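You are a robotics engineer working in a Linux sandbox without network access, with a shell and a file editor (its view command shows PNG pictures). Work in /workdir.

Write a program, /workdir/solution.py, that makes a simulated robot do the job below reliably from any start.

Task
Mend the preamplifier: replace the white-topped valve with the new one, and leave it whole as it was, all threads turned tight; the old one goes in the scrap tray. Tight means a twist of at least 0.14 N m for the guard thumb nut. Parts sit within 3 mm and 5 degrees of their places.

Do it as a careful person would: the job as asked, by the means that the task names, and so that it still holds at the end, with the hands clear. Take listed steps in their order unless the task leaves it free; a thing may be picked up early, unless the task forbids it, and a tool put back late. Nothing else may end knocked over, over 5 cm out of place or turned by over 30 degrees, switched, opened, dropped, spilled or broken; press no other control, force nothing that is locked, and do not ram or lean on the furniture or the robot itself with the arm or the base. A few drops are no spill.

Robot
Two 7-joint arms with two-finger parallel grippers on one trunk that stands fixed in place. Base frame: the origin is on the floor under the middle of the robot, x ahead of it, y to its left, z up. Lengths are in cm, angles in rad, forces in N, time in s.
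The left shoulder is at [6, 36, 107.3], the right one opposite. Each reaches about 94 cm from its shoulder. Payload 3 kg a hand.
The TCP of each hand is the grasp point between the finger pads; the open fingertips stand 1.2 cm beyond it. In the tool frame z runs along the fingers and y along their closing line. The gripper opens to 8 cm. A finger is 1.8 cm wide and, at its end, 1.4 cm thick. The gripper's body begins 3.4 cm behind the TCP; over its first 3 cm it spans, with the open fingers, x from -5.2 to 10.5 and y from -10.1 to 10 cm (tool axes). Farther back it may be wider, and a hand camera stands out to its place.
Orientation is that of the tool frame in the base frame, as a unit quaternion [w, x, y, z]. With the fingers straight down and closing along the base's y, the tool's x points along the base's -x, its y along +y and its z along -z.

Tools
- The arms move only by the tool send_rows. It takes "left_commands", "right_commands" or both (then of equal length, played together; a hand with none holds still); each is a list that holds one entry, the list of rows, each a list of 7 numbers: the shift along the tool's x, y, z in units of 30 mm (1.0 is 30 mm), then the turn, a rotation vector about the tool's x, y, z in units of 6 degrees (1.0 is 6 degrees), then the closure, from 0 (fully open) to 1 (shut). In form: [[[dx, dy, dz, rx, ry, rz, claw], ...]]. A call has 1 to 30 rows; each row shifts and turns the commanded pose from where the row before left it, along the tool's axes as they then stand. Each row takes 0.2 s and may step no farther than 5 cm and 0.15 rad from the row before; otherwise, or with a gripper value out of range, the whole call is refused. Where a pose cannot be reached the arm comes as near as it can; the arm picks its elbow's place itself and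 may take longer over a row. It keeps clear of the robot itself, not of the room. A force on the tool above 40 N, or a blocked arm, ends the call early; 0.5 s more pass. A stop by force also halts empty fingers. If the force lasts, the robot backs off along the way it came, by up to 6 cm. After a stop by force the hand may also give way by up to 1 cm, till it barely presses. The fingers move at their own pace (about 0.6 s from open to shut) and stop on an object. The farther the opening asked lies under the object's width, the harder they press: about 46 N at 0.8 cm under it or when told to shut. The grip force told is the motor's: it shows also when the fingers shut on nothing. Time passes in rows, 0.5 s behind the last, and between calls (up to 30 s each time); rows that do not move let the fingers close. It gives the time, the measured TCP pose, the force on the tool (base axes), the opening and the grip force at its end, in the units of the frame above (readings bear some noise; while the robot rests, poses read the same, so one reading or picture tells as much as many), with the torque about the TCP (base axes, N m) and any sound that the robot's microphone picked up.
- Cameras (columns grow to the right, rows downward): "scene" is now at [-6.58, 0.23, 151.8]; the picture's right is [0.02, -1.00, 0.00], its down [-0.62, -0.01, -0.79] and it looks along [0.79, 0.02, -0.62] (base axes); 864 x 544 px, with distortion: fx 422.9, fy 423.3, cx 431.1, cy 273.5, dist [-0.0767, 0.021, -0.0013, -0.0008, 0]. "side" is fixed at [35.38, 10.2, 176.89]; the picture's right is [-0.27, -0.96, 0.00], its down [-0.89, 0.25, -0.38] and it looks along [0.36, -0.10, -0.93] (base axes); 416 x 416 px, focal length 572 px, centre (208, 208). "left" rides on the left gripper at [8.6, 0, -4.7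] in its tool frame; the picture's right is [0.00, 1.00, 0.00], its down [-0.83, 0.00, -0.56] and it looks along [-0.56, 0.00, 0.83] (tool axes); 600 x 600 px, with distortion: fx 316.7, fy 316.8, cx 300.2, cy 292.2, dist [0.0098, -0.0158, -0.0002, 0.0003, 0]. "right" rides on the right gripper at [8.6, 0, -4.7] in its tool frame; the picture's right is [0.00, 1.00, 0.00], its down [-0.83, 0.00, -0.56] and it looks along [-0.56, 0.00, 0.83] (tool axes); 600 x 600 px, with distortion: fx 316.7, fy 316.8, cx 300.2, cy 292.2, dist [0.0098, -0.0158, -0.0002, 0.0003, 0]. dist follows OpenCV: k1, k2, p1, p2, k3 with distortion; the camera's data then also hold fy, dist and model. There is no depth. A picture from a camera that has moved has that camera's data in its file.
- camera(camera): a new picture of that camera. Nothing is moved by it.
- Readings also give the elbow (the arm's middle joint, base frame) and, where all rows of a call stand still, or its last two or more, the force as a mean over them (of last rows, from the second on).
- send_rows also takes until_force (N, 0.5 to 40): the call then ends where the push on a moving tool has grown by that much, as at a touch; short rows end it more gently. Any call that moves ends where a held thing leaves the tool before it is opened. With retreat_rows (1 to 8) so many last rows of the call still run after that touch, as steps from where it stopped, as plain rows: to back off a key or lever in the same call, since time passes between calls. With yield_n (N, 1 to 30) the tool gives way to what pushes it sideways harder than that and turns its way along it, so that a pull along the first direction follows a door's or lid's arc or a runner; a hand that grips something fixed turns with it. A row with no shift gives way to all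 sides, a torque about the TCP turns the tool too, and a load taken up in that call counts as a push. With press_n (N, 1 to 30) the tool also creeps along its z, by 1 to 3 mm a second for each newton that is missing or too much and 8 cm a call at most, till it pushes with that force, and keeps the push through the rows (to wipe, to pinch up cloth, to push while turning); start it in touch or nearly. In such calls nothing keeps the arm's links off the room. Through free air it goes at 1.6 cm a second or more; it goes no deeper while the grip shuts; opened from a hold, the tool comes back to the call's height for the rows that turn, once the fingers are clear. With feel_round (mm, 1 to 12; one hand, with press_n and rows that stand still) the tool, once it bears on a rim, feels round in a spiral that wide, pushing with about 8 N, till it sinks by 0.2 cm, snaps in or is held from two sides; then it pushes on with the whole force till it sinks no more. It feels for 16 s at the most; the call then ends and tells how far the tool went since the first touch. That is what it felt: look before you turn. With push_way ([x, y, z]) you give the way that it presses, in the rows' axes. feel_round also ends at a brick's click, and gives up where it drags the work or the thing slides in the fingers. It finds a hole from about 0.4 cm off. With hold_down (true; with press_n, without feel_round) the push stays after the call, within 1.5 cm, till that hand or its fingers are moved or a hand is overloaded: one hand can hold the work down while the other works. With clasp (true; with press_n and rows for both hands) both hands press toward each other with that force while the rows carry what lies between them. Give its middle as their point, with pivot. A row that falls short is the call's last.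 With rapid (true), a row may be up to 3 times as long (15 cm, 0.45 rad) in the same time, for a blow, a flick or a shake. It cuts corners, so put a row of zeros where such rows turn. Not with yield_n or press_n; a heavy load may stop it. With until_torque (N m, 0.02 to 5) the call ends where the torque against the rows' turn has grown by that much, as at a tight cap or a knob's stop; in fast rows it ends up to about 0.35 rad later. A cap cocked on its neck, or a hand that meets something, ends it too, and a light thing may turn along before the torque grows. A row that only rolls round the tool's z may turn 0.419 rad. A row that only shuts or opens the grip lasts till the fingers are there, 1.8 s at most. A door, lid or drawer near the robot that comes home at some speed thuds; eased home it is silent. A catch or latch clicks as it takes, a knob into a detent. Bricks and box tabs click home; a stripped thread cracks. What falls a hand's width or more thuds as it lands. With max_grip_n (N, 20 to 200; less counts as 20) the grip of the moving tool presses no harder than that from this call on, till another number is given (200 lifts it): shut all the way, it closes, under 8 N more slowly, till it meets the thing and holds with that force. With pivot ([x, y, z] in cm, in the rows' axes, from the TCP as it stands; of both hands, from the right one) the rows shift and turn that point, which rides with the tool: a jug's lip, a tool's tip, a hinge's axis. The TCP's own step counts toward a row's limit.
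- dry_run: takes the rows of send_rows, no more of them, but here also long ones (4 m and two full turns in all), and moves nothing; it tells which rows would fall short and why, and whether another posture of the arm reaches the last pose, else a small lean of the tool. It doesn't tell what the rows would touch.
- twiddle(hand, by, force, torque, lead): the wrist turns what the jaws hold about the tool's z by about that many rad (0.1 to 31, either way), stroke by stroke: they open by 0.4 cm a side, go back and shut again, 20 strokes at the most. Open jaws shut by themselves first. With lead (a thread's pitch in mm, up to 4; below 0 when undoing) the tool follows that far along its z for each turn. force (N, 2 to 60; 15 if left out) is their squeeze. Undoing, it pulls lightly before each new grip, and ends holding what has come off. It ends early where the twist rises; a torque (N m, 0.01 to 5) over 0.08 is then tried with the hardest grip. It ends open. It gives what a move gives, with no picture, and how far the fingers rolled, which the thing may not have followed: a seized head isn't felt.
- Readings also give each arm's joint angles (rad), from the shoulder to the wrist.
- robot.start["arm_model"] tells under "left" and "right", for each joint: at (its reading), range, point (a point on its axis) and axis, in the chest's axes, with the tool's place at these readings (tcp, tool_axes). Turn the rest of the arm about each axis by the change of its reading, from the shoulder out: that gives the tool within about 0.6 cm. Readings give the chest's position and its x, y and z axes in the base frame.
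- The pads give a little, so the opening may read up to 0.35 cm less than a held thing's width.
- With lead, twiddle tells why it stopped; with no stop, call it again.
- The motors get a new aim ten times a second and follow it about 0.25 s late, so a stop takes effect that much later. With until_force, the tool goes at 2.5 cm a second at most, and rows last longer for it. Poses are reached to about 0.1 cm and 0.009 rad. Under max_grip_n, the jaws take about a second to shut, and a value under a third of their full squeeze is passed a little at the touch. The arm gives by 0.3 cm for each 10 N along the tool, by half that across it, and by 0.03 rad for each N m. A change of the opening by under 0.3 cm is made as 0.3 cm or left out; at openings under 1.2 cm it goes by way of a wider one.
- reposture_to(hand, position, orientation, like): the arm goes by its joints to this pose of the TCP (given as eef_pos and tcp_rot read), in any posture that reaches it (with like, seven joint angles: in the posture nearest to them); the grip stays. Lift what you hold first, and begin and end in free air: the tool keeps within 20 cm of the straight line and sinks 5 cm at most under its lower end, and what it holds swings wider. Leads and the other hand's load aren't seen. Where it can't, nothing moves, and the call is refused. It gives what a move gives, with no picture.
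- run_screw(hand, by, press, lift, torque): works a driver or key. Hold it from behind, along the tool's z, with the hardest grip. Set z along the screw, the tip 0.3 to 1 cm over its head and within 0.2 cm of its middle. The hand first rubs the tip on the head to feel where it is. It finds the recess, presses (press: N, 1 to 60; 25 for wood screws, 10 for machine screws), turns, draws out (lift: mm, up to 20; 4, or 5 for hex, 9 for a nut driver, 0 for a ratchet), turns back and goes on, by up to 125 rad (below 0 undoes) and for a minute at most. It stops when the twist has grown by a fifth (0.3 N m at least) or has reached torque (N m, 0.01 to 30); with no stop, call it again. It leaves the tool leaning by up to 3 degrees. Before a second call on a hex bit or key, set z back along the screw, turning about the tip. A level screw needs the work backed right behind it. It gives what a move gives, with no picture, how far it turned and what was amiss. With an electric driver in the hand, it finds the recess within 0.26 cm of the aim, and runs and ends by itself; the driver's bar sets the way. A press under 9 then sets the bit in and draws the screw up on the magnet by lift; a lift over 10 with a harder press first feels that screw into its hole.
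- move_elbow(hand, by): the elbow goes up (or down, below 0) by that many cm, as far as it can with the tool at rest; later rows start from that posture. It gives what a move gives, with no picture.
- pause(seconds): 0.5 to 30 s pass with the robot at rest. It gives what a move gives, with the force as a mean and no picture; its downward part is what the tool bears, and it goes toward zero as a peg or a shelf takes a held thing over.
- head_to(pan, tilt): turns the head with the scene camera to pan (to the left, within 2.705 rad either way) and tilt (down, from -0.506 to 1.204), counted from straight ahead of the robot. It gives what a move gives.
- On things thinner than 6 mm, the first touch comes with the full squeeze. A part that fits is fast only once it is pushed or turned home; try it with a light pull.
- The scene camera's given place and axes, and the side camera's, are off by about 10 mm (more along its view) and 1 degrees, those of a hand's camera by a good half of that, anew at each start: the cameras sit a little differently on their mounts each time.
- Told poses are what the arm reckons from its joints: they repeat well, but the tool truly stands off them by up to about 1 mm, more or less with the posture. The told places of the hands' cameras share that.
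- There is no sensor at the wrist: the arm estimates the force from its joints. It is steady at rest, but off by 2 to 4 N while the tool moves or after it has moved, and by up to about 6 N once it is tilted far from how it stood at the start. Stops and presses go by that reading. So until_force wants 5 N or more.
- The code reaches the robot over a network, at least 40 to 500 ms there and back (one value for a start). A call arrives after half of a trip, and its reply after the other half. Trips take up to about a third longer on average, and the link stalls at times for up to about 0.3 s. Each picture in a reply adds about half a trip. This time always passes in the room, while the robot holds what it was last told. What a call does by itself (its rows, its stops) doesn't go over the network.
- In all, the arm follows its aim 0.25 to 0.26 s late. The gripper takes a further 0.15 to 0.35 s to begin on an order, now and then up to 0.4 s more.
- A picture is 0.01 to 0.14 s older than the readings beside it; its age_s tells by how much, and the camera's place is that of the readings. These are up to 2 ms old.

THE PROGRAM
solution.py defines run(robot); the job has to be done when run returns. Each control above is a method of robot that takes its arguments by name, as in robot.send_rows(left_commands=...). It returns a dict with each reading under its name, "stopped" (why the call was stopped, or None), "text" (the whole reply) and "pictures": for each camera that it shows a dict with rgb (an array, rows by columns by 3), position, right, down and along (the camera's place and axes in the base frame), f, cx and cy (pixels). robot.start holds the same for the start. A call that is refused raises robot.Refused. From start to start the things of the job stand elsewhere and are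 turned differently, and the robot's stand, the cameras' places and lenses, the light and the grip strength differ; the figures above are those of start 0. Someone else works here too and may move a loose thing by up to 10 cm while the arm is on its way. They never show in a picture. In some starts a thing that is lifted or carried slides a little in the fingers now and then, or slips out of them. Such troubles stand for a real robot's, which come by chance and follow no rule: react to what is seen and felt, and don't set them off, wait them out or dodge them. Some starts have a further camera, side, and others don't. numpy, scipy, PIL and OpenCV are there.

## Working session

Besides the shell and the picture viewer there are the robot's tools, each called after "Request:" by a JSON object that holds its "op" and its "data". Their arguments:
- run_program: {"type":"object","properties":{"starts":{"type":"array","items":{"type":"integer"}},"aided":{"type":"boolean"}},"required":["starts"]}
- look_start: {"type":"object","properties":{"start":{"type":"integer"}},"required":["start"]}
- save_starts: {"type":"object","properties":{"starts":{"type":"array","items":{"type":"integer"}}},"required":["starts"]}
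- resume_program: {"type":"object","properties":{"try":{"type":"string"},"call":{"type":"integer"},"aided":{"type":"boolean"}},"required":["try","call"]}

Start 0 reads:
time_s: 0.0
left_eef_pos: [58.99, 34.84, 112.26]
left_tcp_rot: [0.0, 0.0, 1.0, 0.0]
left_ft_force: [0.0, 0.0, 0.0]
left_moment: [0.0, 0.0, 0.0]
left_finger_gap: 8.01
left_grip_force: 0.0
left_joint angles: [0.03, -0.087, -0.007, 2.037, -0.002, 1.194, 0.023]
left_elbow: [11.49, 35.89, 139.48]
right_eef_pos: [53.74, -19.84, 116.05]
right_tcp_rot: [-0.001, 0.0, 1.0, 0.0]
right_ft_force: [0.0, 0.0, 0.0]
right_moment: [0.0, 0.0, 0.0]
right_finger_gap: 8.01
right_grip_force: 0.0
right_joint angles: [0.222, -0.18, 0.098, 2.04, 0.017, 1.283, 0.312]
right_elbow: [8.19, -34.7, 139.92]
chest position: [0.02, -0.01, 107.31]
chest axes: [[1.0, -0.0002, 0.0], [0.0002, 1.0, 0.0], [0.0, 0.0, 1.0]]
head pan, tilt: [0.023, 0.663]
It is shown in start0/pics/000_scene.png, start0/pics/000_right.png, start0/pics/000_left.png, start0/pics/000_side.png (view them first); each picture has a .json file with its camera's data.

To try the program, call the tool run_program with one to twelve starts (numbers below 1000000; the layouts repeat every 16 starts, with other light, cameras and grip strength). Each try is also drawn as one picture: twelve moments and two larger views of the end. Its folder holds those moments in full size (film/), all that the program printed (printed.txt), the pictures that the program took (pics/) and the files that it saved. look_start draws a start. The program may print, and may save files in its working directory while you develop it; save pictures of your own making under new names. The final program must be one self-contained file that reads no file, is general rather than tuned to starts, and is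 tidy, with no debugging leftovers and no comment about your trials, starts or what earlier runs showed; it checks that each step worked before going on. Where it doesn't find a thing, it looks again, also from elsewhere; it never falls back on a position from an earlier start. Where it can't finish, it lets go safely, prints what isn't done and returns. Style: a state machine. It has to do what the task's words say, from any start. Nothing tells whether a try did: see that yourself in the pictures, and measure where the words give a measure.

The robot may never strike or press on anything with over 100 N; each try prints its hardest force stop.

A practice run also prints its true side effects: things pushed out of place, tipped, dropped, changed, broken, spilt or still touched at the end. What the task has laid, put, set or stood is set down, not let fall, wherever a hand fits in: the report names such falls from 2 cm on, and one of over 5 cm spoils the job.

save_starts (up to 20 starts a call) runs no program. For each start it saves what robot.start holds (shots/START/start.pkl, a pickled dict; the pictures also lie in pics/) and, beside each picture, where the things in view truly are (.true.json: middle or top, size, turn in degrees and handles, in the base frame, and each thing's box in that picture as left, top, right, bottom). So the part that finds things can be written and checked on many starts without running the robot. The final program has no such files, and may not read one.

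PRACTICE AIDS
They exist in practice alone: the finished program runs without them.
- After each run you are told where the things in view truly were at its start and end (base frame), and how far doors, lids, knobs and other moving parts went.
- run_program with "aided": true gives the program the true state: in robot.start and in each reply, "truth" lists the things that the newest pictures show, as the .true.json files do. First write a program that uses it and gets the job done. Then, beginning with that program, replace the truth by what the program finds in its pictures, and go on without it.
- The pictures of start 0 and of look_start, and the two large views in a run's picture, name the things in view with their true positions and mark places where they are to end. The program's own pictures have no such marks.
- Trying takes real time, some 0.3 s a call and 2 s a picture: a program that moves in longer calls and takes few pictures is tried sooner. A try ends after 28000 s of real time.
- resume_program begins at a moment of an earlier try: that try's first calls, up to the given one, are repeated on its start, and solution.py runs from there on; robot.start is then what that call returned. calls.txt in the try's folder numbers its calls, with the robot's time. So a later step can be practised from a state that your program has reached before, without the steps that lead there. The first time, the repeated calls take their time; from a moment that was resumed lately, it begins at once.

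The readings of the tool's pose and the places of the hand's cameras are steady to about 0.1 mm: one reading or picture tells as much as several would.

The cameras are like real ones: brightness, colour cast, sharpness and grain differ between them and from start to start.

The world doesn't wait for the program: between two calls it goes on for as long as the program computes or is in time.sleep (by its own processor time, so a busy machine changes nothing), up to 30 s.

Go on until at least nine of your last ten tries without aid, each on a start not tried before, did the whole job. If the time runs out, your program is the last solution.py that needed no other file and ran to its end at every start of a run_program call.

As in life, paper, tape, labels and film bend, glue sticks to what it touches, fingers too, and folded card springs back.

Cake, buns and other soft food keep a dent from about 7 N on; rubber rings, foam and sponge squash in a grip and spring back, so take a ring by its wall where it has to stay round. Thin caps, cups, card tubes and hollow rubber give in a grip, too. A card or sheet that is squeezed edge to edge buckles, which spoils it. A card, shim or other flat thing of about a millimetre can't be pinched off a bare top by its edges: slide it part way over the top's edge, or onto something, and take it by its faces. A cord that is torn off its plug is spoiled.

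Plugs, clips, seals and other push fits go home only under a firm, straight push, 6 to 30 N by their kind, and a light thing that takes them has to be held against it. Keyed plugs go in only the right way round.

```bash
cd /workdir; ls -laR . | head -50; cat start0/pics/*.json; nproc; python3 -V
```

```text
.:
total 16
drwxr-xr-x  4 agent agent 4096 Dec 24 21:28 .
drwxr-xr-x 22 root  root  4096 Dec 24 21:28 ..
drwxr-xr-x  2 agent agent 4096 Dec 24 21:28 pics
drwxr-xr-x  3 agent agent 4096 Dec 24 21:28 start0

./pics:
total 8
drwxr-xr-x 2 agent agent 4096 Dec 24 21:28 .
drwxr-xr-x 4 agent agent 4096 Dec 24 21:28 ..

./start0:
total 12
drwxr-xr-x 3 agent agent 4096 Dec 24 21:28 .
drwxr-xr-x 4 agent agent 4096 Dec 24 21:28 ..
drwxr-xr-x 2 agent agent 4096 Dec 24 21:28 pics

./start0/pics:
total 1872
drwxr-xr-x 2 agent agent   4096 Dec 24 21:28 .
drwxr-xr-x 3 agent agent   4096 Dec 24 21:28 ..
-rw-r--r-- 1 agent agent    274 Jan  1  1970 000_left.json
-rw-r--r-- 1 agent agent 431592 Jan  1  1970 000_left.png
-rw-r--r-- 1 agent agent    275 Jan  1  1970 000_right.json
-rw-r--r-- 1 agent agent 546303 Jan  1  1970 000_right.png
-rw-r--r-- 1 agent agent    272 Jan  1  1970 000_scene.json
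-rw-r--r-- 1 agent agent 605267 Jan  1  1970 000_scene.png
-rw-r--r-- 1 agent agent    193 Jan  1  1970 000_side.json
-rw-r--r-- 1 agent agent 299798 Jan  1  1970 000_side.png
{"position": [50.46, 34.85, 116.95], "right": [0.0008, 1.0, -0.0001], "down": [0.8275, -0.0005, 0.5615], "along": [0.5615, -0.0005, -0.8275], "f": 316.7, "cx": 300.2, "cy": 292.2, "fy": 316.8, "dist": [0.0098, -0.0158, -0.0002, 0.0003, 0], "model": "radial", "age_s": 0.025}{"position": [45.25, -19.83, 120.75], "right": [0.0009, 1.0, -0.0013], "down": [0.8284, -0.0001, 0.5602], "along": [0.5602, -0.0017, -0.8284], "f": 316.7, "cx": 300.2, "cy": 292.2, "fy": 316.8, "dist": [0.0098, -0.0158, -0.0002, 0.0003, 0], "model": "radial", "age_s": 0.027}{"position": [-6.58, 0.23, 151.8], "right": [0.0231, -0.9997, 0.0], "down": [-0.6152, -0.0142, -0.7882], "along": [0.788, 0.0182, -0.6154], "f": 422.9, "cx": 431.1, "cy": 273.5, "fy": 423.3, "dist": [-0.0767, 0.021, -0.0013, -0.0008, 0], "model": "radial", "age_s": 0.044}{"position": [35.38, 10.2, 176.89], "right": [-0.2678, -0.9635, 0.0], "down": [-0.8924, 0.248, -0.377], "along": [0.3633, -0.101, -0.9262], "f": 571.5, "cx": 208.0, "cy": 208.0, "age_s": 0.094}2
Python 3.13.15
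```

View /workdir/start0/pics/000_scene.png

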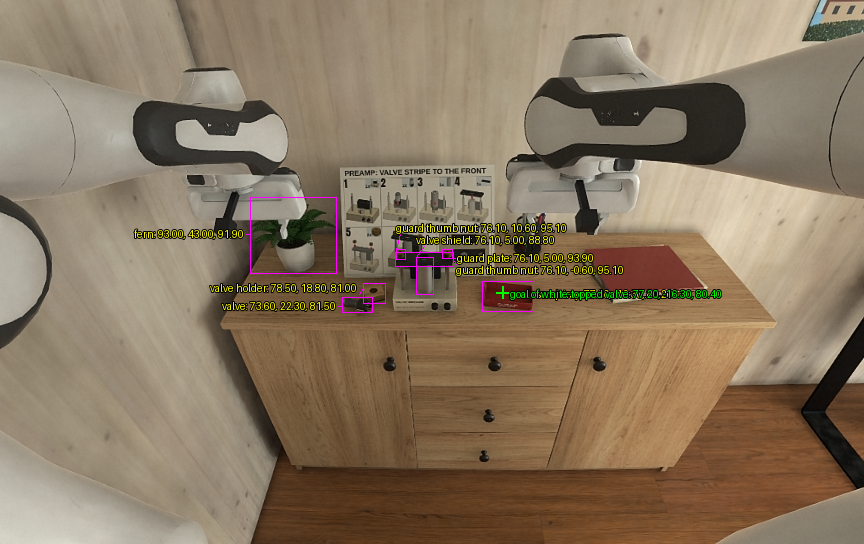

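View /workdir/start0/pics/000_right.png

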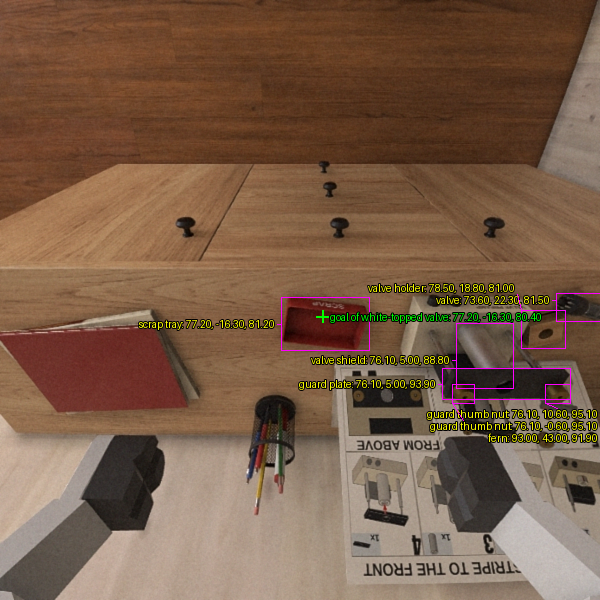

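View /workdir/start0/pics/000_left.png

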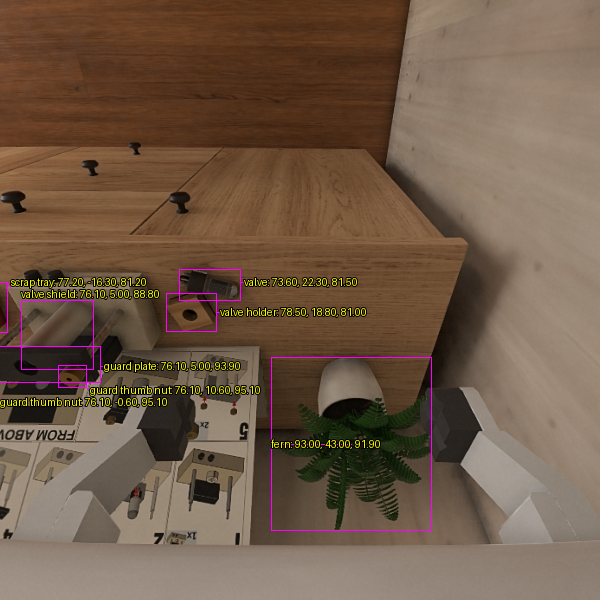

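View /workdir/start0/pics/000_side.png

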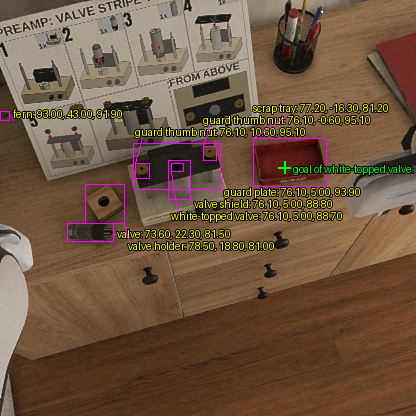

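Request:
{"op": "save_starts", "data": {"starts": [0,1,2,3,4,5,6,7,8,9,10,11,12,13,14,15]}}

```text
shots/0: start.pkl, pics/000_scene.true.json, pics/000_right.true.json, pics/000_left.true.json, pics/000_side.true.json
shots/1: start.pkl, pics/000_scene.true.json, pics/000_right.true.json, pics/000_left.true.json, pics/000_side.true.json
shots/2: start.pkl, pics/000_scene.true.json, pics/000_right.true.json, pics/000_left.true.json, pics/000_side.true.json
shots/3: start.pkl, pics/000_scene.true.json, pics/000_right.true.json, pics/000_left.true.json, pics/000_side.true.json
shots/4: start.pkl, pics/000_scene.true.json, pics/000_right.true.json, pics/000_left.true.json, pics/000_side.true.json
shots/5: start.pkl, pics/000_scene.true.json, pics/000_right.true.json, pics/000_left.true.json, pics/000_side.true.json
shots/6: start.pkl, pics/000_scene.true.json, pics/000_right.true.json, pics/000_left.true.json, pics/000_side.true.json
shots/7: start.pkl, pics/000_scene.true.json, pics/000_right.true.json, pics/000_left.true.json, pics/000_side.true.json
shots/8: start.pkl, pics/000_scene.true.json, pics/000_right.true.json, pics/000_left.true.json, pics/000_side.true.json
shots/9: start.pkl, pics/000_scene.true.json, pics/000_right.true.json, pics/000_left.true.json, pics/000_side.true.json
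shots/10: start.pkl, pics/000_scene.true.json, pics/000_right.true.json, pics/000_left.true.json, pics/000_side.true.json
shots/11: start.pkl, pics/000_scene.true.json, pics/000_right.true.json, pics/000_left.true.json, pics/000_side.true.json
shots/12: start.pkl, pics/000_scene.true.json, pics/000_right.true.json, pics/000_left.true.json, pics/000_side.true.json
shots/13: start.pkl, pics/000_scene.true.json, pics/000_right.true.json, pics/000_left.true.json, pics/000_side.true.json
shots/14: start.pkl, pics/000_scene.true.json, pics/000_right.true.json, pics/000_left.true.json, pics/000_side.true.json
shots/15: start.pkl, pics/000_scene.true.json, pics/000_right.true.json, pics/000_left.true.json, pics/000_side.true.json
```

```bash
cd /workdir; ls -R shots | head -40; ls pics; cat shots/0/pics/*true.json
```

```text
shots:
0
1
10
11
12
13
14
15
2
3
4
5
6
7
8
9

shots/0:
pics
start.pkl

shots/0/pics:
000_left.json
000_left.png
000_left.true.json
000_right.json
000_right.png
000_right.true.json
000_scene.json
000_scene.png
000_scene.true.json
000_side.json
000_side.png
000_side.true.json

shots/1:
pics
start.pkl

{"time_s": 0.0, "things": [{"name": "guard plate", "centre": [76.1, 5.0, 93.9], "size": [13.6, 4.4, 1.0], "yaw": -90.0, "tilt": 0, "foot_top_z": [93.4, 94.4], "box": [-22, 346, 100, 382]}, {"name": "valve", "centre": [73.6, 22.3, 81.5], "size": [3.2, 3.2, 8.2], "yaw": 145.0, "tilt": 93, "foot_top_z": [79.5, 83.6], "box": [179, 269, 240, 300]}, {"name": "valve shield", "centre": [76.1, 5.0, 88.8], "size": [3.9, 3.8, 8.7], "yaw": -90.0, "tilt": 0, "foot_top_z": [84.4, 93.1], "box": [21, 300, 93, 369]}, {"name": "guard thumb nut", "centre": [76.1, 10.6, 95.1], "size": [2.1, 2.0, 1.5], "yaw": -90.0, "tilt": 0, "foot_top_z": [94.4, 95.9], "box": [58, 365, 86, 387]},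 {"name": "guard thumb nut", "centre": [76.1, -0.6, 95.1], "size": [2.1, 2.0, 1.5], "yaw": -90.0, "tilt": 0, "foot_top_z": [94.4, 95.9], "box": [-22, 365, -16, 380]}, {"name": "white-topped valve", "centre": [76.1, 5.0, 88.7], "size": [3.2, 3.2, 8.2], "yaw": -90.0, "tilt": 0, "foot_top_z": [84.6, 92.8]}, {"name": "scrap tray", "top": [77.2, -16.3, 80.4], "size": [11.4, 6.4], "yaw": -98.0}, {"name": "valve holder", "centre": [78.5, 18.8, 81.0], "size": [5.0, 5.0, 2.0], "yaw": -71.0, "tilt": 0, "foot_top_z": [80.0, 82.0], "box": [166, 293, 216, 331]}, {"name": "scrap tray", "centre": [77.2, -16.3, 81.2], "size": [12.5, 7.5, 2.4], "yaw": -98.0, "tilt": 0, "foot_top_z": [80.0, 82.4], "box": [-22, 282, 7, 332]}, {"name": "fern", "centre": [93.0, 43.0, 91.9], "size": [23.5, 23.5, 23.8], "yaw": -90.0, "tilt": 0, "foot_top_z": [80.0, 103.8], "box": [271, 357, 431, 530]}]}{"time_s": 0.0, "things": [{"name": "guard plate", "centre": [76.1, 5.0, 93.9], "size": [13.6, 4.4, 1.0], "yaw": -90.0, "tilt": 0, "foot_top_z": [93.4, 94.4], "box": [442, 368, 570, 399]}, {"name": "valve", "centre": [73.6, 22.3, 81.5], "size": [3.2, 3.2, 8.2], "yaw": 145.0, "tilt": 93, "foot_top_z": [79.5, 83.6], "box": [556, 293, 608, 321]}, {"name": "valve shield", "centre": [76.1, 5.0, 88.8], "size": [3.9, 3.8, 8.7], "yaw": -90.0, "tilt": 0, "foot_top_z": [84.4, 93.1], "box": [456, 323, 513, 388]}, {"name": "guard thumb nut", "centre": [76.1, 10.6, 95.1], "size": [2.1, 2.0, 1.5], "yaw": -90.0, "tilt": 0, "foot_top_z": [94.4, 95.9], "box": [545, 384, 570, 403]}, {"name": "guard thumb nut", "centre": [76.1, -0.6, 95.1], "size": [2.1, 2.0, 1.5], "yaw": -90.0, "tilt": 0, "foot_top_z": [94.4, 95.9], "box": [452, 384, 474, 403]}, {"name": "white-topped valve", "centre": [76.1, 5.0, 88.7], "size": [3.2, 3.2, 8.2],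 "yaw": -90.0, "tilt": 0, "foot_top_z": [84.6, 92.8]}, {"name": "scrap tray", "top": [77.2, -16.3, 80.4], "size": [11.4, 6.4], "yaw": -98.0}, {"name": "valve holder", "centre": [78.5, 18.8, 81.0], "size": [5.0, 5.0, 2.0], "yaw": -71.0, "tilt": 0, "foot_top_z": [80.0, 82.0], "box": [521, 310, 565, 348]}, {"name": "scrap tray", "centre": [77.2, -16.3, 81.2], "size": [12.5, 7.5, 2.4], "yaw": -98.0, "tilt": 0, "foot_top_z": [80.0, 82.4], "box": [281, 297, 369, 350]}, {"name": "fern", "centre": [93.0, 43.0, 91.9], "size": [23.5, 23.5, 23.8], "yaw": -90.0, "tilt": 0, "foot_top_z": [80.0, 103.8], "box": [606, 376, 623, 475]}]}{"time_s": 0.0, "things": [{"name": "guard plate", "centre": [76.1, 5.0, 93.9], "size": [13.6, 4.4, 1.0], "yaw": -90.0, "tilt": 0, "foot_top_z": [93.4, 94.4], "box": [395, 252, 453, 266]}, {"name": "valve", "centre": [73.6, 22.3, 81.5], "size": [3.2, 3.2, 8.2], "yaw": 145.0, "tilt": 93, "foot_top_z": [79.5, 83.6], "box": [342, 297, 372, 312]}, {"name": "valve shield", "centre": [76.1, 5.0, 88.8], "size": [3.9, 3.8, 8.7], "yaw": -90.0, "tilt": 0, "foot_top_z": [84.4, 93.1], "box": [416, 257, 433, 294]}, {"name": "guard thumb nut", "centre": [76.1, 10.6, 95.1], "size": [2.1, 2.0, 1.5], "yaw": -90.0, "tilt": 0, "foot_top_z": [94.4, 95.9], "box": [396, 249, 405, 259]}, {"name": "guard thumb nut", "centre": [76.1, -0.6, 95.1], "size": [2.1, 2.0, 1.5], "yaw": -90.0, "tilt": 0, "foot_top_z": [94.4, 95.9], "box": [442, 249, 452, 258]}, {"name": "white-topped valve", "centre": [76.1, 5.0, 88.7], "size": [3.2, 3.2, 8.2], "yaw": -90.0, "tilt": 0, "foot_top_z": [84.6, 92.8]}, {"name": "scrap tray", "top": [77.2, -16.3, 80.4], "size": [11.4, 6.4], "yaw": -98.0}, {"name": "valve holder", "centre": [78.5, 18.8, 81.0], "size": [5.0, 5.0, 2.0], "yaw": -71.0, "tilt": 0, "foot_top_z":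 [80.0, 82.0], "box": [363, 283, 385, 303]}, {"name": "scrap tray", "centre": [77.2, -16.3, 81.2], "size": [12.5, 7.5, 2.4], "yaw": -98.0, "tilt": 0, "foot_top_z": [80.0, 82.4], "box": [482, 281, 533, 311]}, {"name": "fern", "centre": [93.0, 43.0, 91.9], "size": [23.5, 23.5, 23.8], "yaw": -90.0, "tilt": 0, "foot_top_z": [80.0, 103.8], "box": [250, 197, 336, 273]}]}{"time_s": 0.0, "things": [{"name": "guard plate", "centre": [76.1, 5.0, 93.9], "size": [13.6, 4.4, 1.0], "yaw": -90.0, "tilt": 0, "foot_top_z": [93.4, 94.4], "box": [133, 143, 220, 189]}, {"name": "valve", "centre": [73.6, 22.3, 81.5], "size": [3.2, 3.2, 8.2], "yaw": 145.0, "tilt": 93, "foot_top_z": [79.5, 83.6], "box": [67, 223, 113, 241]}, {"name": "valve shield", "centre": [76.1, 5.0, 88.8], "size": [3.9, 3.8, 8.7], "yaw": -90.0, "tilt": 0, "foot_top_z": [84.4, 93.1], "box": [168, 160, 190, 199]}, {"name": "guard thumb nut", "centre": [76.1, 10.6, 95.1], "size": [2.1, 2.0, 1.5], "yaw": -90.0, "tilt": 0, "foot_top_z": [94.4, 95.9], "box": [135, 163, 149, 178]}, {"name": "guard thumb nut", "centre": [76.1, -0.6, 95.1], "size": [2.1, 2.0, 1.5], "yaw": -90.0, "tilt": 0, "foot_top_z": [94.4, 95.9], "box": [203, 146, 216, 160]}, {"name": "white-topped valve", "centre": [76.1, 5.0, 88.7], "size": [3.2, 3.2, 8.2], "yaw": -90.0, "tilt": 0, "foot_top_z": [84.6, 92.8], "box": [171, 163, 183, 171]}, {"name": "scrap tray", "top": [77.2, -16.3, 80.4], "size": [11.4, 6.4], "yaw": -98.0}, {"name": "valve holder", "centre": [78.5, 18.8, 81.0], "size": [5.0, 5.0, 2.0], "yaw": -71.0, "tilt": 0, "foot_top_z": [80.0, 82.0], "box": [85, 184, 124, 223]}, {"name": "scrap tray", "centre": [77.2, -16.3, 81.2], "size": [12.5, 7.5, 2.4], "yaw": -98.0, "tilt": 0, "foot_top_z": [80.0, 82.4], "box": [253, 138, 326, 186]}, {"name": "fern",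 "centre": [93.0, 43.0, 91.9], "size": [23.5, 23.5, 23.8], "yaw": -90.0, "tilt": 0, "foot_top_z": [80.0, 103.8], "box": [0, 111, 9, 120]}]}
```

```bash
cd /workdir; cat > summ.py <<'E'
import json,glob,pickle,sys
import numpy as np
for s in range(16):
    st=pickle.load(open(f'shots/{s}/start.pkl','rb'))
    th={}
    for f in glob.glob(f'shots/{s}/pics/*.true.json'):
        for t in json.load(open(f))['things']:
            if 'centre' in t: th[(t['name'],tuple(t['centre']))]=t
    print('--',s,list(st['pictures']),st['left_eef_pos'],st['right_eef_pos'],st.get('head pan, tilt'), st.get('chest position'))
    for k in sorted(th):
        t=th[k]; print('   ',t['name'],t['centre'],t['size'],t['yaw'],t['tilt'],t['foot_top_z'])
st=pickle.load(open(f'shots/0/start.pkl','rb'))
for k,v in st.items():
    if k!='pictures': print(k,repr(v))
for k,v in st['pictures'].items(): print(k,{a:b for a,b in v.items() if a!='rgb'})
E
python3 summ.py
```

```text
-- 0 ['scene', 'right', 'left', 'side'] [58.99, 34.84, 112.26] [53.74, -19.84, 116.05] [0.023, 0.663] [0.02, -0.01, 107.31]
    fern [93.0, 43.0, 91.9] [23.5, 23.5, 23.8] -90.0 0 [80.0, 103.8]
    guard plate [76.1, 5.0, 93.9] [13.6, 4.4, 1.0] -90.0 0 [93.4, 94.4]
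    guard thumb nut [76.1, -0.6, 95.1] [2.1, 2.0, 1.5] -90.0 0 [94.4, 95.9]
    guard thumb nut [76.1, 10.6, 95.1] [2.1, 2.0, 1.5] -90.0 0 [94.4, 95.9]
    scrap tray [77.2, -16.3, 81.2] [12.5, 7.5, 2.4] -98.0 0 [80.0, 82.4]
    valve [73.6, 22.3, 81.5] [3.2, 3.2, 8.2] 145.0 93 [79.5, 83.6]
    valve holder [78.5, 18.8, 81.0] [5.0, 5.0, 2.0] -71.0 0 [80.0, 82.0]
    valve shield [76.1, 5.0, 88.8] [3.9, 3.8, 8.7] -90.0 0 [84.4, 93.1]
    white-topped valve [76.1, 5.0, 88.7] [3.2, 3.2, 8.2] -90.0 0 [84.6, 92.8]
-- 1 ['scene', 'right', 'left', 'side'] [51.0, 35.43, 121.15] [56.35, -4.89, 114.4] [0.12, 0.7] [-0.0, -0.0, 107.3]
    guard plate [66.1, 20.0, 93.9] [13.6, 4.4, 1.0] -90.0 0 [93.4, 94.4]
    guard thumb nut [66.1, 14.4, 95.1] [2.1, 2.0, 1.5] -90.0 0 [94.4, 95.9]
    guard thumb nut [66.1, 25.6, 95.1] [2.1, 2.0, 1.5] -90.0 0 [94.4, 95.9]
    marker pen [90.3, -8.3, 87.1] [13.5, 2.0, 1.8] 17.0 90 [80.4, 93.9]
    pen [87.6, -11.5, 87.5] [14.2, 1.2, 1.0] 29.0 83 [80.3, 94.6]
    pen [89.9, -12.8, 87.5] [14.2, 1.2, 1.0] 91.0 96 [80.3, 94.6]
    pen [92.5, -8.6, 87.5] [14.2, 1.2, 1.0] -152.0 91 [80.3, 94.6]
    pencil [87.3, -8.4, 88.9] [17.2, 0.8, 0.8] -29.0 83 [80.3, 97.5]
    pencil [92.8, -11.6, 88.9] [17.2, 0.8, 0.8] 150.0 96 [80.3, 97.5]
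    scrap tray [69.1, -13.7, 81.2] [12.5, 7.5, 2.4] -62.0 0 [80.0, 82.4]
    valve [69.1, 39.4, 81.5] [3.2, 3.2, 8.2] 94.0 93 [79.2, 83.9]
    valve holder [69.3, 33.8, 81.0] [5.0, 5.0, 2.0] -123.0 0 [80.0, 82.0]
    valve preamplifier [67.3, 20.0, 87.7] [16.0, 12.1, 15.5] -90.0 0 [80.0, 95.5]
    valve shield [66.1, 20.0, 88.8] [3.9, 3.8, 8.7] -90.0 0 [84.4, 93.1]
    white-topped valve [66.1, 20.0, 88.7] [3.2, 3.2, 8.2] -90.0 0 [84.6, 92.8]
-- 2 ['scene', 'right', 'left', 'side'] [48.89, 18.96, 115.93] [54.75, -16.1, 111.64] [-0.082, 0.7] [-0.01, -0.01, 107.31]
    guard plate [76.1, 5.0, 93.9] [13.6, 4.4, 1.0] -90.0 0 [93.4, 94.4]
    guard thumb nut [76.1, -0.6, 95.1] [2.1, 2.0, 1.5] -90.0 0 [94.4, 95.9]
    guard thumb nut [76.1, 10.6, 95.1] [2.1, 2.0, 1.5] -90.0 0 [94.4, 95.9]
    scrap tray [77.5, -22.2, 81.2] [12.5, 7.5, 2.4] -76.0 0 [80.0, 82.4]
    valve [81.5, 25.0, 81.5] [3.2, 3.2, 8.2] -130.0 93 [79.5, 83.6]
    valve holder [74.7, 23.6, 81.0] [5.0, 5.0, 2.0] -117.0 0 [80.0, 82.0]
    valve preamplifier [77.3, 5.0, 87.7] [16.0, 12.1, 15.5] -90.0 0 [80.0, 95.5]
    valve shield [76.1, 5.0, 88.8] [3.9, 3.8, 8.7] -90.0 0 [84.4, 93.1]
    white-topped valve [76.1, 5.0, 88.7] [3.2, 3.2, 8.2] -90.0 0 [84.6, 92.8]
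-- 3 ['scene', 'right', 'left', 'side'] [54.91, 40.93, 115.97] [64.92, -21.36, 118.86] [0.044, 0.698] [0.01, -0.01, 107.3]
    guard plate [76.1, 15.0, 93.9] [13.6, 4.4, 1.0] -90.0 0 [93.4, 94.4]
    guard thumb nut [76.1, 9.4, 95.1] [2.1, 2.0, 1.5] -90.0 0 [94.4, 95.9]
    guard thumb nut [76.1, 20.6, 95.1] [2.1, 2.0, 1.5] -90.0 0 [94.4, 95.9]
    pencil [97.3, -13.4, 88.9] [17.2, 0.8, 0.8] -29.0 83 [80.3, 97.5]
    scrap tray [80.2, -20.0, 81.2] [12.5, 7.5, 2.4] -61.0 0 [80.0, 82.4]
    valve [74.5, 40.7, 81.5] [3.2, 3.2, 8.2] -75.0 93 [79.5, 83.6]
    valve shield [76.1, 15.0, 88.8] [3.9, 3.8, 8.7] -90.0 0 [84.4, 93.1]
    white-topped valve [76.1, 15.0, 88.7] [3.2, 3.2, 8.2] -90.0 0 [84.6, 92.8]
-- 4 ['scene', 'right', 'left', 'side'] [56.4, 29.63, 114.6] [61.04, -25.82, 111.6] [0.042, 0.66] [-0.0, 0.0, 107.3]
    guard plate [76.1, 5.0, 93.9] [13.6, 4.4, 1.0] -90.0 0 [93.4, 94.4]
    guard thumb nut [76.1, -0.6, 95.1] [2.1, 2.0, 1.5] -90.0 0 [94.4, 95.9]
    guard thumb nut [76.1, 10.6, 95.1] [2.1, 2.0, 1.5] -90.0 0 [94.4, 95.9]
    pen [97.6, -26.5, 87.5] [14.2, 1.2, 1.0] 29.0 83 [80.3, 94.6]
    pencil [97.3, -23.4, 88.9] [17.2, 0.8, 0.8] -29.0 83 [80.3, 97.5]
    scrap tray [78.3, -14.8, 81.2] [12.5, 7.5, 2.4] -58.0 0 [80.0, 82.4]
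    valve [78.5, 25.6, 81.5] [3.2, 3.2, 8.2] -97.0 93 [79.5, 83.6]
    valve holder [78.2, 18.3, 81.0] [5.0, 5.0, 2.0] -82.0 0 [80.0, 82.0]
    valve shield [76.1, 5.0, 88.8] [3.9, 3.8, 8.7] -90.0 0 [84.4, 93.1]
    white-topped valve [76.1, 5.0, 88.7] [3.2, 3.2, 8.2] -90.0 0 [84.6, 92.8]
-- 5 ['scene', 'right', 'left', 'side'] [55.01, 30.34, 111.74] [53.42, -17.08, 121.53] [0.066, 0.689] [0.02, 0.0, 107.31]
    guard plate [71.1, 10.0, 93.9] [13.6, 4.4, 1.0] -90.0 0 [93.4, 94.4]
    guard thumb nut [71.1, 4.4, 95.1] [2.1, 2.0, 1.5] -90.0 0 [94.4, 95.9]
    guard thumb nut [71.1, 15.6, 95.1] [2.1, 2.0, 1.5] -90.0 0 [94.4, 95.9]
    valve [71.8, 34.0, 81.5] [3.2, 3.2, 8.2] 119.0 93 [79.5, 83.6]
    valve holder [72.1, 23.8, 81.0] [5.0, 5.0, 2.0] -92.0 0 [80.0, 82.0]
    valve preamplifier [72.3, 10.0, 87.7] [16.0, 12.1, 15.5] -90.0 0 [80.0, 95.5]
    valve shield [71.1, 10.0, 88.8] [3.9, 3.8, 8.7] -90.0 0 [84.4, 93.1]
    white-topped valve [71.1, 10.0, 88.7] [3.2, 3.2, 8.2] -90.0 0 [84.6, 92.8]
-- 6 ['scene', 'right', 'left', 'side'] [59.19, 27.16, 113.94] [63.29, -14.06, 113.33] [0.03, 0.682] [0.01, -0.01, 107.3]
    guard plate [71.1, 10.0, 93.9] [13.6, 4.4, 1.0] -90.0 0 [93.4, 94.4]
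    guard thumb nut [71.1, 4.4, 95.1] [2.1, 2.0, 1.5] -90.0 0 [94.4, 95.9]
    guard thumb nut [71.1, 15.6, 95.1] [2.1, 2.0, 1.5] -90.0 0 [94.4, 95.9]
    marker pen [95.3, -18.3, 87.1] [13.5, 2.0, 1.8] 17.0 90 [80.4, 93.9]
    pen [92.6, -21.5, 87.5] [14.2, 1.2, 1.0] 29.0 83 [80.3, 94.6]
    pen [94.9, -22.8, 87.5] [14.2, 1.2, 1.0] 91.0 96 [80.3, 94.6]
    pen [97.5, -18.6, 87.5] [14.2, 1.2, 1.0] -152.0 91 [80.3, 94.6]
    pencil [92.3, -18.4, 88.9] [17.2, 0.8, 0.8] -29.0 83 [80.3, 97.5]
    pencil [97.8, -21.6, 88.9] [17.2, 0.8, 0.8] 150.0 96 [80.3, 97.5]
    scrap tray [83.6, -18.6, 81.2] [12.5, 7.5, 2.4] -100.0 0 [80.0, 82.4]
    valve [71.9, 20.4, 81.5] [3.2, 3.2, 8.2] 56.0 93 [79.5, 83.6]
    valve holder [73.1, 26.3, 81.0] [5.0, 5.0, 2.0] -122.0 0 [80.0, 82.0]
    valve preamplifier [72.3, 10.0, 87.7] [16.0, 12.1, 15.5] -90.0 0 [80.0, 95.5]
    valve shield [71.1, 10.0, 88.8] [3.9, 3.8, 8.7] -90.0 0 [84.4, 93.1]
    white-topped valve [71.1, 10.0, 88.7] [3.2, 3.2, 8.2] -90.0 0 [84.6, 92.8]
-- 7 ['scene', 'right', 'left', 'side'] [54.31, 27.01, 115.69] [49.88, -14.17, 122.2] [-0.028, 0.721] [-0.0, 0.01, 107.3]
    guard plate [66.1, 10.0, 93.9] [13.6, 4.4, 1.0] -90.0 0 [93.4, 94.4]
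    guard thumb nut [66.1, 4.4, 95.1] [2.1, 2.0, 1.5] -90.0 0 [94.4, 95.9]
    guard thumb nut [66.1, 15.6, 95.1] [2.1, 2.0, 1.5] -90.0 0 [94.4, 95.9]
    valve [65.5, -6.8, 81.5] [3.2, 3.2, 8.2] -91.0 93 [79.5, 83.6]
    valve holder [63.6, 23.4, 81.0] [5.0, 5.0, 2.0] -77.0 0 [80.0, 82.0]
    valve preamplifier [67.3, 10.0, 87.7] [16.0, 12.1, 15.5] -90.0 0 [80.0, 95.5]
    valve shield [66.1, 10.0, 88.8] [3.9, 3.8, 8.7] -90.0 0 [84.4, 93.1]
    white-topped valve [66.1, 10.0, 88.7] [3.2, 3.2, 8.2] -90.0 0 [84.6, 92.8]
-- 8 ['scene', 'right', 'left', 'side'] [48.73, 30.88, 117.37] [56.82, -18.57, 116.41] [0.133, 0.686] [-0.01, 0.01, 107.29]
    guard plate [76.1, 15.0, 93.9] [13.6, 4.4, 1.0] -90.0 0 [93.4, 94.4]
    guard thumb nut [76.1, 9.4, 95.1] [2.1, 2.0, 1.5] -90.0 0 [94.4, 95.9]
    guard thumb nut [76.1, 20.6, 95.1] [2.1, 2.0, 1.5] -90.0 0 [94.4, 95.9]
    scrap tray [78.3, -19.1, 81.2] [12.5, 7.5, 2.4] -95.0 0 [80.0, 82.4]
    valve [77.5, 40.3, 81.5] [3.2, 3.2, 8.2] 158.0 93 [79.5, 83.6]
    valve shield [76.1, 15.0, 88.8] [3.9, 3.8, 8.7] -90.0 0 [84.4, 93.1]
    white-topped valve [76.1, 15.0, 88.7] [3.2, 3.2, 8.2] -90.0 0 [84.6, 92.8]
-- 9 ['scene', 'right', 'left', 'side'] [51.26, 23.88, 115.82] [52.53, -19.56, 117.33] [0.08, 0.724] [-0.01, 0.02, 107.31]
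    guard plate [71.1, 0.0, 93.9] [13.6, 4.4, 1.0] -90.0 0 [93.4, 94.4]
    guard thumb nut [71.1, -5.6, 95.1] [2.1, 2.0, 1.5] -90.0 0 [94.4, 95.9]
    guard thumb nut [71.1, 5.6, 95.1] [2.1, 2.0, 1.5] -90.0 0 [94.4, 95.9]
    scrap tray [72.6, -24.3, 81.2] [12.5, 7.5, 2.4] -127.0 0 [80.0, 82.4]
    valve [72.3, 26.4, 81.5] [3.2, 3.2, 8.2] 35.0 93 [79.5, 83.6]
    valve holder [73.6, 13.5, 81.0] [5.0, 5.0, 2.0] -111.0 0 [80.0, 82.0]
    valve preamplifier [72.3, 0.0, 87.7] [16.0, 12.1, 15.5] -90.0 0 [80.0, 95.5]
    valve shield [71.1, 0.0, 88.8] [3.9, 3.8, 8.7] -90.0 0 [84.4, 93.1]
    white-topped valve [71.1, 0.0, 88.7] [3.2, 3.2, 8.2] -90.0 0 [84.6, 92.8]
-- 10 ['scene', 'right', 'left', 'side'] [56.31, 34.37, 117.4] [62.91, -24.47, 114.15] [0.058, 0.681] [0.01, -0.02, 107.3]
    guard plate [71.1, 10.0, 93.9] [13.6, 4.4, 1.0] -90.0 0 [93.4, 94.4]
    guard thumb nut [71.1, 4.4, 95.1] [2.1, 2.0, 1.5] -90.0 0 [94.4, 95.9]
    guard thumb nut [71.1, 15.6, 95.1] [2.1, 2.0, 1.5] -90.0 0 [94.4, 95.9]
    marker pen [95.3, -18.3, 87.1] [13.5, 2.0, 1.8] 17.0 90 [80.4, 93.9]
    pen [92.6, -21.5, 87.5] [14.2, 1.2, 1.0] 29.0 83 [80.3, 94.6]
    pen [94.9, -22.8, 87.5] [14.2, 1.2, 1.0] 91.0 96 [80.3, 94.6]
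    pen [97.5, -18.6, 87.5] [14.2, 1.2, 1.0] -152.0 91 [80.3, 94.6]
    pen pot [95.0, -20.0, 84.9] [8.0, 8.0, 9.8] -90.0 0 [80.0, 89.8]
    pencil [92.3, -18.4, 88.9] [17.2, 0.8, 0.8] -29.0 83 [80.3, 97.5]
    pencil [97.8, -21.6, 88.9] [17.2, 0.8, 0.8] 150.0 96 [80.3, 97.5]
    scrap tray [79.2, -18.2, 81.2] [12.5, 7.5, 2.4] -88.0 0 [80.0, 82.4]
    valve [67.6, 26.2, 81.5] [3.2, 3.2, 8.2] -55.0 93 [79.5, 83.5]
    valve holder [72.7, 25.1, 81.0] [5.0, 5.0, 2.0] -57.0 0 [80.0, 82.0]
    valve shield [71.1, 10.0, 88.8] [3.9, 3.8, 8.7] -90.0 0 [84.4, 93.1]
    white-topped valve [71.1, 10.0, 88.7] [3.2, 3.2, 8.2] -90.0 0 [84.6, 92.8]
-- 11 ['scene', 'right', 'left', 'side'] [57.68, 39.23, 117.34] [65.35, -18.63, 119.84] [0.162, 0.764] [0.01, 0.02, 107.3]
    fern [78.0, 53.0, 91.9] [23.5, 23.5, 23.8] -90.0 0 [80.0, 103.8]
    guard plate [61.1, 15.0, 93.9] [13.6, 4.4, 1.0] -90.0 0 [93.4, 94.4]
    guard thumb nut [61.1, 9.4, 95.1] [2.1, 2.0, 1.5] -90.0 0 [94.4, 95.9]
    guard thumb nut [61.1, 20.6, 95.1] [2.1, 2.0, 1.5] -90.0 0 [94.4, 95.9]
    marker pen [85.3, -13.3, 87.1] [13.5, 2.0, 1.8] 17.0 90 [80.4, 93.9]
    pen [82.6, -16.5, 87.5] [14.2, 1.2, 1.0] 29.0 83 [80.3, 94.6]
    pen [84.9, -17.8, 87.5] [14.2, 1.2, 1.0] 91.0 96 [80.3, 94.6]
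    pen [87.5, -13.6, 87.5] [14.2, 1.2, 1.0] -152.0 91 [80.3, 94.6]
    pencil [82.3, -13.4, 88.9] [17.2, 0.8, 0.8] -29.0 83 [80.3, 97.5]
    pencil [87.8, -16.6, 88.9] [17.2, 0.8, 0.8] 150.0 96 [80.3, 97.5]
    scrap tray [64.0, -20.1, 81.2] [12.5, 7.5, 2.4] -67.0 0 [80.0, 82.4]
    valve [57.0, 34.7, 81.5] [3.2, 3.2, 8.2] -49.0 93 [79.5, 83.6]
    valve holder [65.8, 31.7, 81.0] [5.0, 5.0, 2.0] -103.0 0 [80.0, 82.0]
    valve shield [61.1, 15.0, 88.8] [3.9, 3.8, 8.7] -90.0 0 [84.4, 93.1]
    white-topped valve [61.1, 15.0, 88.7] [3.2, 3.2, 8.2] -90.0 0 [84.6, 92.8]
-- 12 ['scene', 'right', 'left', 'side'] [49.92, 29.07, 120.87] [67.03, -14.53, 114.55] [0.059, 0.674] [0.0, 0.01, 107.29]
    guard plate [76.1, 10.0, 93.9] [13.6, 4.4, 1.0] -90.0 0 [93.4, 94.4]
    guard thumb nut [76.1, 4.4, 95.1] [2.1, 2.0, 1.5] -90.0 0 [94.4, 95.9]
    guard thumb nut [76.1, 15.6, 95.1] [2.1, 2.0, 1.5] -90.0 0 [94.4, 95.9]
    marker pen [100.3, -18.3, 87.1] [13.5, 2.0, 1.8] 17.0 90 [80.4, 93.9]
    pen [97.6, -21.5, 87.5] [14.2, 1.2, 1.0] 29.0 83 [80.3, 94.6]
    pen [99.9, -22.8, 87.5] [14.2, 1.2, 1.0] 91.0 96 [80.3, 94.6]
    pen [102.5, -18.6, 87.5] [14.2, 1.2, 1.0] -152.0 91 [80.3, 94.6]
    pencil [97.3, -18.4, 88.9] [17.2, 0.8, 0.8] -29.0 83 [80.3, 97.5]
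    pencil [102.8, -21.6, 88.9] [17.2, 0.8, 0.8] 150.0 96 [80.3, 97.5]
    scrap tray [75.9, -13.8, 81.2] [12.5, 7.5, 2.4] -89.0 0 [80.0, 82.4]
    valve [74.8, 32.5, 81.5] [3.2, 3.2, 8.2] -104.0 93 [79.5, 83.6]
    valve preamplifier [77.3, 10.0, 87.7] [16.0, 12.1, 15.5] -90.0 0 [80.0, 95.5]
    valve shield [76.1, 10.0, 88.8] [3.9, 3.8, 8.7] -90.0 0 [84.4, 93.1]
    white-topped valve [76.1, 10.0, 88.7] [3.2, 3.2, 8.2] -90.0 0 [84.6, 92.8]
-- 13 ['scene', 'right', 'left', 'side'] [58.13, 30.97, 116.34] [68.51, -10.81, 113.37] [0.168, 0.731] [0.01, 0.01, 107.28]
    guard plate [71.1, 15.0, 93.9] [13.6, 4.4, 1.0] -90.0 0 [93.4, 94.4]
    guard thumb nut [71.1, 9.4, 95.1] [2.1, 2.0, 1.5] -90.0 0 [94.4, 95.9]
    guard thumb nut [71.1, 20.6, 95.1] [2.1, 2.0, 1.5] -90.0 0 [94.4, 95.9]
    marker pen [95.3, -13.3, 87.1] [13.5, 2.0, 1.8] 17.0 90 [80.4, 93.9]
    pen [92.6, -16.5, 87.5] [14.2, 1.2, 1.0] 29.0 83 [80.3, 94.6]
    pen [94.9, -17.8, 87.5] [14.2, 1.2, 1.0] 91.0 96 [80.3, 94.6]
    pen [97.5, -13.6, 87.5] [14.2, 1.2, 1.0] -152.0 91 [80.3, 94.6]
    pen pot [95.0, -15.0, 84.9] [8.0, 8.0, 9.8] -90.0 0 [80.0, 89.8]
    pencil [92.3, -13.4, 88.9] [17.2, 0.8, 0.8] -29.0 83 [80.3, 97.5]
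    pencil [97.8, -16.6, 88.9] [17.2, 0.8, 0.8] 150.0 96 [80.3, 97.5]
    scrap tray [73.6, -19.8, 81.2] [12.5, 7.5, 2.4] -57.0 0 [80.0, 82.4]
    valve [69.2, 39.5, 81.5] [3.2, 3.2, 8.2] 82.0 93 [79.5, 83.6]
    valve holder [75.6, 31.6, 81.0] [5.0, 5.0, 2.0] -93.0 0 [80.0, 82.0]
    valve shield [71.1, 15.0, 88.8] [3.9, 3.8, 8.7] -90.0 0 [84.4, 93.1]
    white-topped valve [71.1, 15.0, 88.7] [3.2, 3.2, 8.2] -90.0 0 [84.6, 92.8]
-- 14 ['scene', 'right', 'left', 'side'] [61.88, 24.42, 118.34] [58.53, -15.45, 115.16] [0.052, 0.7] [0.02, -0.02, 107.3]
    guard plate [71.1, 5.0, 93.9] [13.6, 4.4, 1.0] -90.0 0 [93.4, 94.4]
    guard thumb nut [71.1, -0.6, 95.1] [2.1, 2.0, 1.5] -90.0 0 [94.4, 95.9]
    guard thumb nut [71.1, 10.6, 95.1] [2.1, 2.0, 1.5] -90.0 0 [94.4, 95.9]
    pen [92.6, -26.5, 87.5] [14.2, 1.2, 1.0] 29.0 83 [80.3, 94.6]
    pencil [92.3, -23.4, 88.9] [17.2, 0.8, 0.8] -29.0 83 [80.3, 97.5]
    scrap tray [70.6, -17.0, 81.2] [12.5, 7.5, 2.4] -94.0 0 [80.0, 82.4]
    valve [66.9, 29.1, 81.5] [3.2, 3.2, 8.2] -103.0 93 [79.5, 83.6]
    valve holder [71.5, 19.1, 81.0] [5.0, 5.0, 2.0] -114.0 0 [80.0, 82.0]
    valve preamplifier [72.3, 5.0, 87.7] [16.0, 12.1, 15.5] -90.0 0 [80.0, 95.5]
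    valve shield [71.1, 5.0, 88.8] [3.9, 3.8, 8.7] -90.0 0 [84.4, 93.1]
    white-topped valve [71.1, 5.0, 88.7] [3.2, 3.2, 8.2] -90.0 0 [84.6, 92.8]
-- 15 ['scene', 'right', 'left', 'side'] [56.84, 24.25, 113.2] [50.34, -17.2, 120.16] [-0.007, 0.648] [-0.0, 0.03, 107.31]
    guard plate [76.1, 5.0, 93.9] [13.6, 4.4, 1.0] -90.0 0 [93.4, 94.4]
    guard thumb nut [76.1, -0.6, 95.1] [2.1, 2.0, 1.5] -90.0 0 [94.4, 95.9]
    guard thumb nut [76.1, 10.6, 95.1] [2.1, 2.0, 1.5] -90.0 0 [94.4, 95.9]
    valve [83.9, 19.6, 81.5] [3.2, 3.2, 8.2] -57.0 93 [79.5, 83.6]
    valve holder [76.0, 23.2, 81.0] [5.0, 5.0, 2.0] -96.0 0 [80.0, 82.0]
    valve preamplifier [77.3, 5.0, 87.7] [16.0, 12.1, 15.5] -90.0 0 [80.0, 95.5]
    valve shield [76.1, 5.0, 88.8] [3.9, 3.8, 8.7] -90.0 0 [84.4, 93.1]
    white-topped valve [76.1, 5.0, 88.7] [3.2, 3.2, 8.2] -90.0 0 [84.6, 92.8]
stopped None
text 'time_s: 0.0\nleft_eef_pos: [58.99, 34.84, 112.26]\nleft_tcp_rot: [0.0, 0.0, 1.0, 0.0]\nleft_ft_force: [0.0, 0.0, 0.0]\nleft_moment: [0.0, 0.0, 0.0]\nleft_finger_gap: 8.01\nleft_grip_force: 0.0\nleft_joint angles: [0.03, -0.087, -0.007, 2.037, -0.002, 1.194, 0.023]\nleft_elbow: [11.49, 35.89, 139.48]\nright_eef_pos: [53.74, -19.84, 116.05]\nright_tcp_rot: [-0.001, 0.0, 1.0, 0.0]\nright_ft_force: [0.0, 0.0, 0.0]\nright_moment: [0.0, 0.0, 0.0]\nright_finger_gap: 8.01\nright_grip_force: 0.0\nright_joint angles: [0.222, -0.18, 0.098, 2.04, 0.017, 1.283, 0.312]\nright_elbow: [8.19, -34.7, 139.92]\nchest position: [0.02, -0.01, 107.31]\nchest axes: [[1.0, -0.0002, 0.0], [0.0002, 1.0, 0.0], [0.0, 0.0, 1.0]]\nhead pan, tilt: [0.023, 0.663]'
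time_s 0.0
left_eef_pos [58.99, 34.84, 112.26]
left_tcp_rot [0.0, 0.0, 1.0, 0.0]
left_ft_force [0.0, 0.0, 0.0]
left_moment [0.0, 0.0, 0.0]
left_finger_gap 8.01
left_grip_force 0.0
left_joint angles [0.03, -0.087, -0.007, 2.037, -0.002, 1.194, 0.023]
left_elbow [11.49, 35.89, 139.48]
right_eef_pos [53.74, -19.84, 116.05]
right_tcp_rot [-0.001, 0.0, 1.0, 0.0]
right_ft_force [0.0, 0.0, 0.0]
right_moment [0.0, 0.0, 0.0]
right_finger_gap 8.01
right_grip_force 0.0
right_joint angles [0.222, -0.18, 0.098, 2.04, 0.017, 1.283, 0.312]
right_elbow [8.19, -34.7, 139.92]
chest position [0.02, -0.01, 107.31]
chest axes [[1.0, -0.0002, 0.0], [0.0002, 1.0, 0.0], [0.0, 0.0, 1.0]]
head pan, tilt [0.023, 0.663]
arm_model {'left': {'at': [0.02985, -0.08692, -0.0075, 2.03593, -0.00105, 1.19311, 0.02251], 'range': [[-2.86234, 2.86234], [-1.72788, 1.72788], [-2.86234, 2.86234], [0.10472, 3.03687], [-2.86234, 2.86234], [-0.57596, 3.12414], [-3.64774, 2.07694]], 'point': [[6.0, 36.0, 0.0], [6.0, 36.0, 0.0], [3.26, 36.08, 31.48], [11.47, 35.9, 32.2], [50.2, 35.03, 25.68], [50.2, 35.03, 25.68], [58.99, 34.84, 14.98]], 'axis': [[0.0, 0.0, -1.0], [0.0298, 0.9996, 0.0], [0.0868, -0.0026, -0.9962], [0.0223, 0.9998, -0.0007], [-0.9291, 0.0209, 0.3693], [0.0226, 0.9997, 0.0003], [0.0005, -0.0003, 1.0]], 'slides': [False, False, False, False, False, False, False], 'tcp': [58.98, 34.84, 4.98], 'tool_axes': [[-1.0, 0.0001, 0.0005], [0.0001, 1.0, 0.0003], [-0.0005, 0.0003, -1.0]]}, 'right': {'at': [0.22235, -0.18012, 0.09704, 2.04029, 0.0178, 1.28264, 0.31294], 'range': [[-2.86234, 2.86234], [-1.72788, 1.72788], [-2.86234, 2.86234], [0.10472, 3.03687], [-2.86234, 2.86234], [-0.57596, 3.12414], [-3.64774, 2.07694]], 'point': [[6.0, -36.0, 0.0], [6.0, -36.0, 0.0], [0.48, -37.25, 31.09], [8.18, -34.69, 32.56],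 [45.39, -22.5, 29.48], [45.39, -22.5, 29.48], [53.75, -19.81, 18.76]], 'axis': [[0.0, 0.0, 1.0], [-0.2205, 0.9754, 0.0], [-0.1747, -0.0395, 0.9838], [-0.3124, 0.9498, -0.0173], [0.9118, 0.2947, -0.2861], [-0.3076, 0.9515, -0.0002], [-0.0018, -0.0008, -1.0]], 'slides': [False, False, False, False, False, False, False], 'tcp': [53.73, -19.81, 8.76], 'tool_axes': [[-1.0, 0.0003, 0.0018], [0.0003, 1.0, -0.0008], [-0.0018, -0.0008, -1.0]]}}
scene {'position': array([ -6.58,   0.23, 151.8 ]), 'right': array([ 0.0231, -0.9997,  0.    ]), 'down': array([-0.6152, -0.0142, -0.7882]), 'along': array([ 0.788 ,  0.0182, -0.6154]), 'f': 422.9, 'cx': 431.1, 'cy': 273.5, 'fy': 423.3, 'dist': array([-0.0767,  0.021 , -0.0013, -0.0008,  0.    ]), 'model': 'radial', 'age_s': 0.044}
right {'position': array([ 45.25, -19.83, 120.75]), 'right': array([ 9.0e-04,  1.0e+00, -1.3e-03]), 'down': array([ 8.284e-01, -1.000e-04,  5.602e-01]), 'along': array([ 0.5602, -0.0017, -0.8284]), 'f': 316.7, 'cx': 300.2, 'cy': 292.2, 'fy': 316.8, 'dist': array([ 0.0098, -0.0158, -0.0002,  0.0003,  0.    ]), 'model': 'radial', 'age_s': 0.027}
left {'position': array([ 50.46,  34.85, 116.95]), 'right': array([ 8.e-04,  1.e+00, -1.e-04]), 'down': array([ 8.275e-01, -5.000e-04,  5.615e-01]), 'along': array([ 5.615e-01, -5.000e-04, -8.275e-01]), 'f': 316.7, 'cx': 300.2, 'cy': 292.2, 'fy': 316.8, 'dist': array([ 0.0098, -0.0158, -0.0002,  0.0003,  0.    ]), 'model': 'radial', 'age_s': 0.025}
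side {'position': array([ 35.38,  10.2 , 176.89]), 'right': array([-0.2678, -0.9635,  0.    ]), 'down': array([-0.8924,  0.248 , -0.377 ]), 'along': array([ 0.3633, -0.101 , -0.9262]), 'f': 571.5, 'cx': 208.0, 'cy': 208.0, 'age_s': 0.094}
```

```bash
cd /workdir; python3 -c "
from PIL import Image
W=Image.new('RGB',(864*2,544*2))
for k in range(4):
  for i in range(4):
    im=Image.open(f'shots/{k*4+i}/pics/000_scene.png'); W.paste(im,((i%2)*864,(i//2)*544))
  W.save(f'/tmp/m{k}.png')
"
```

```text
(no output)
```

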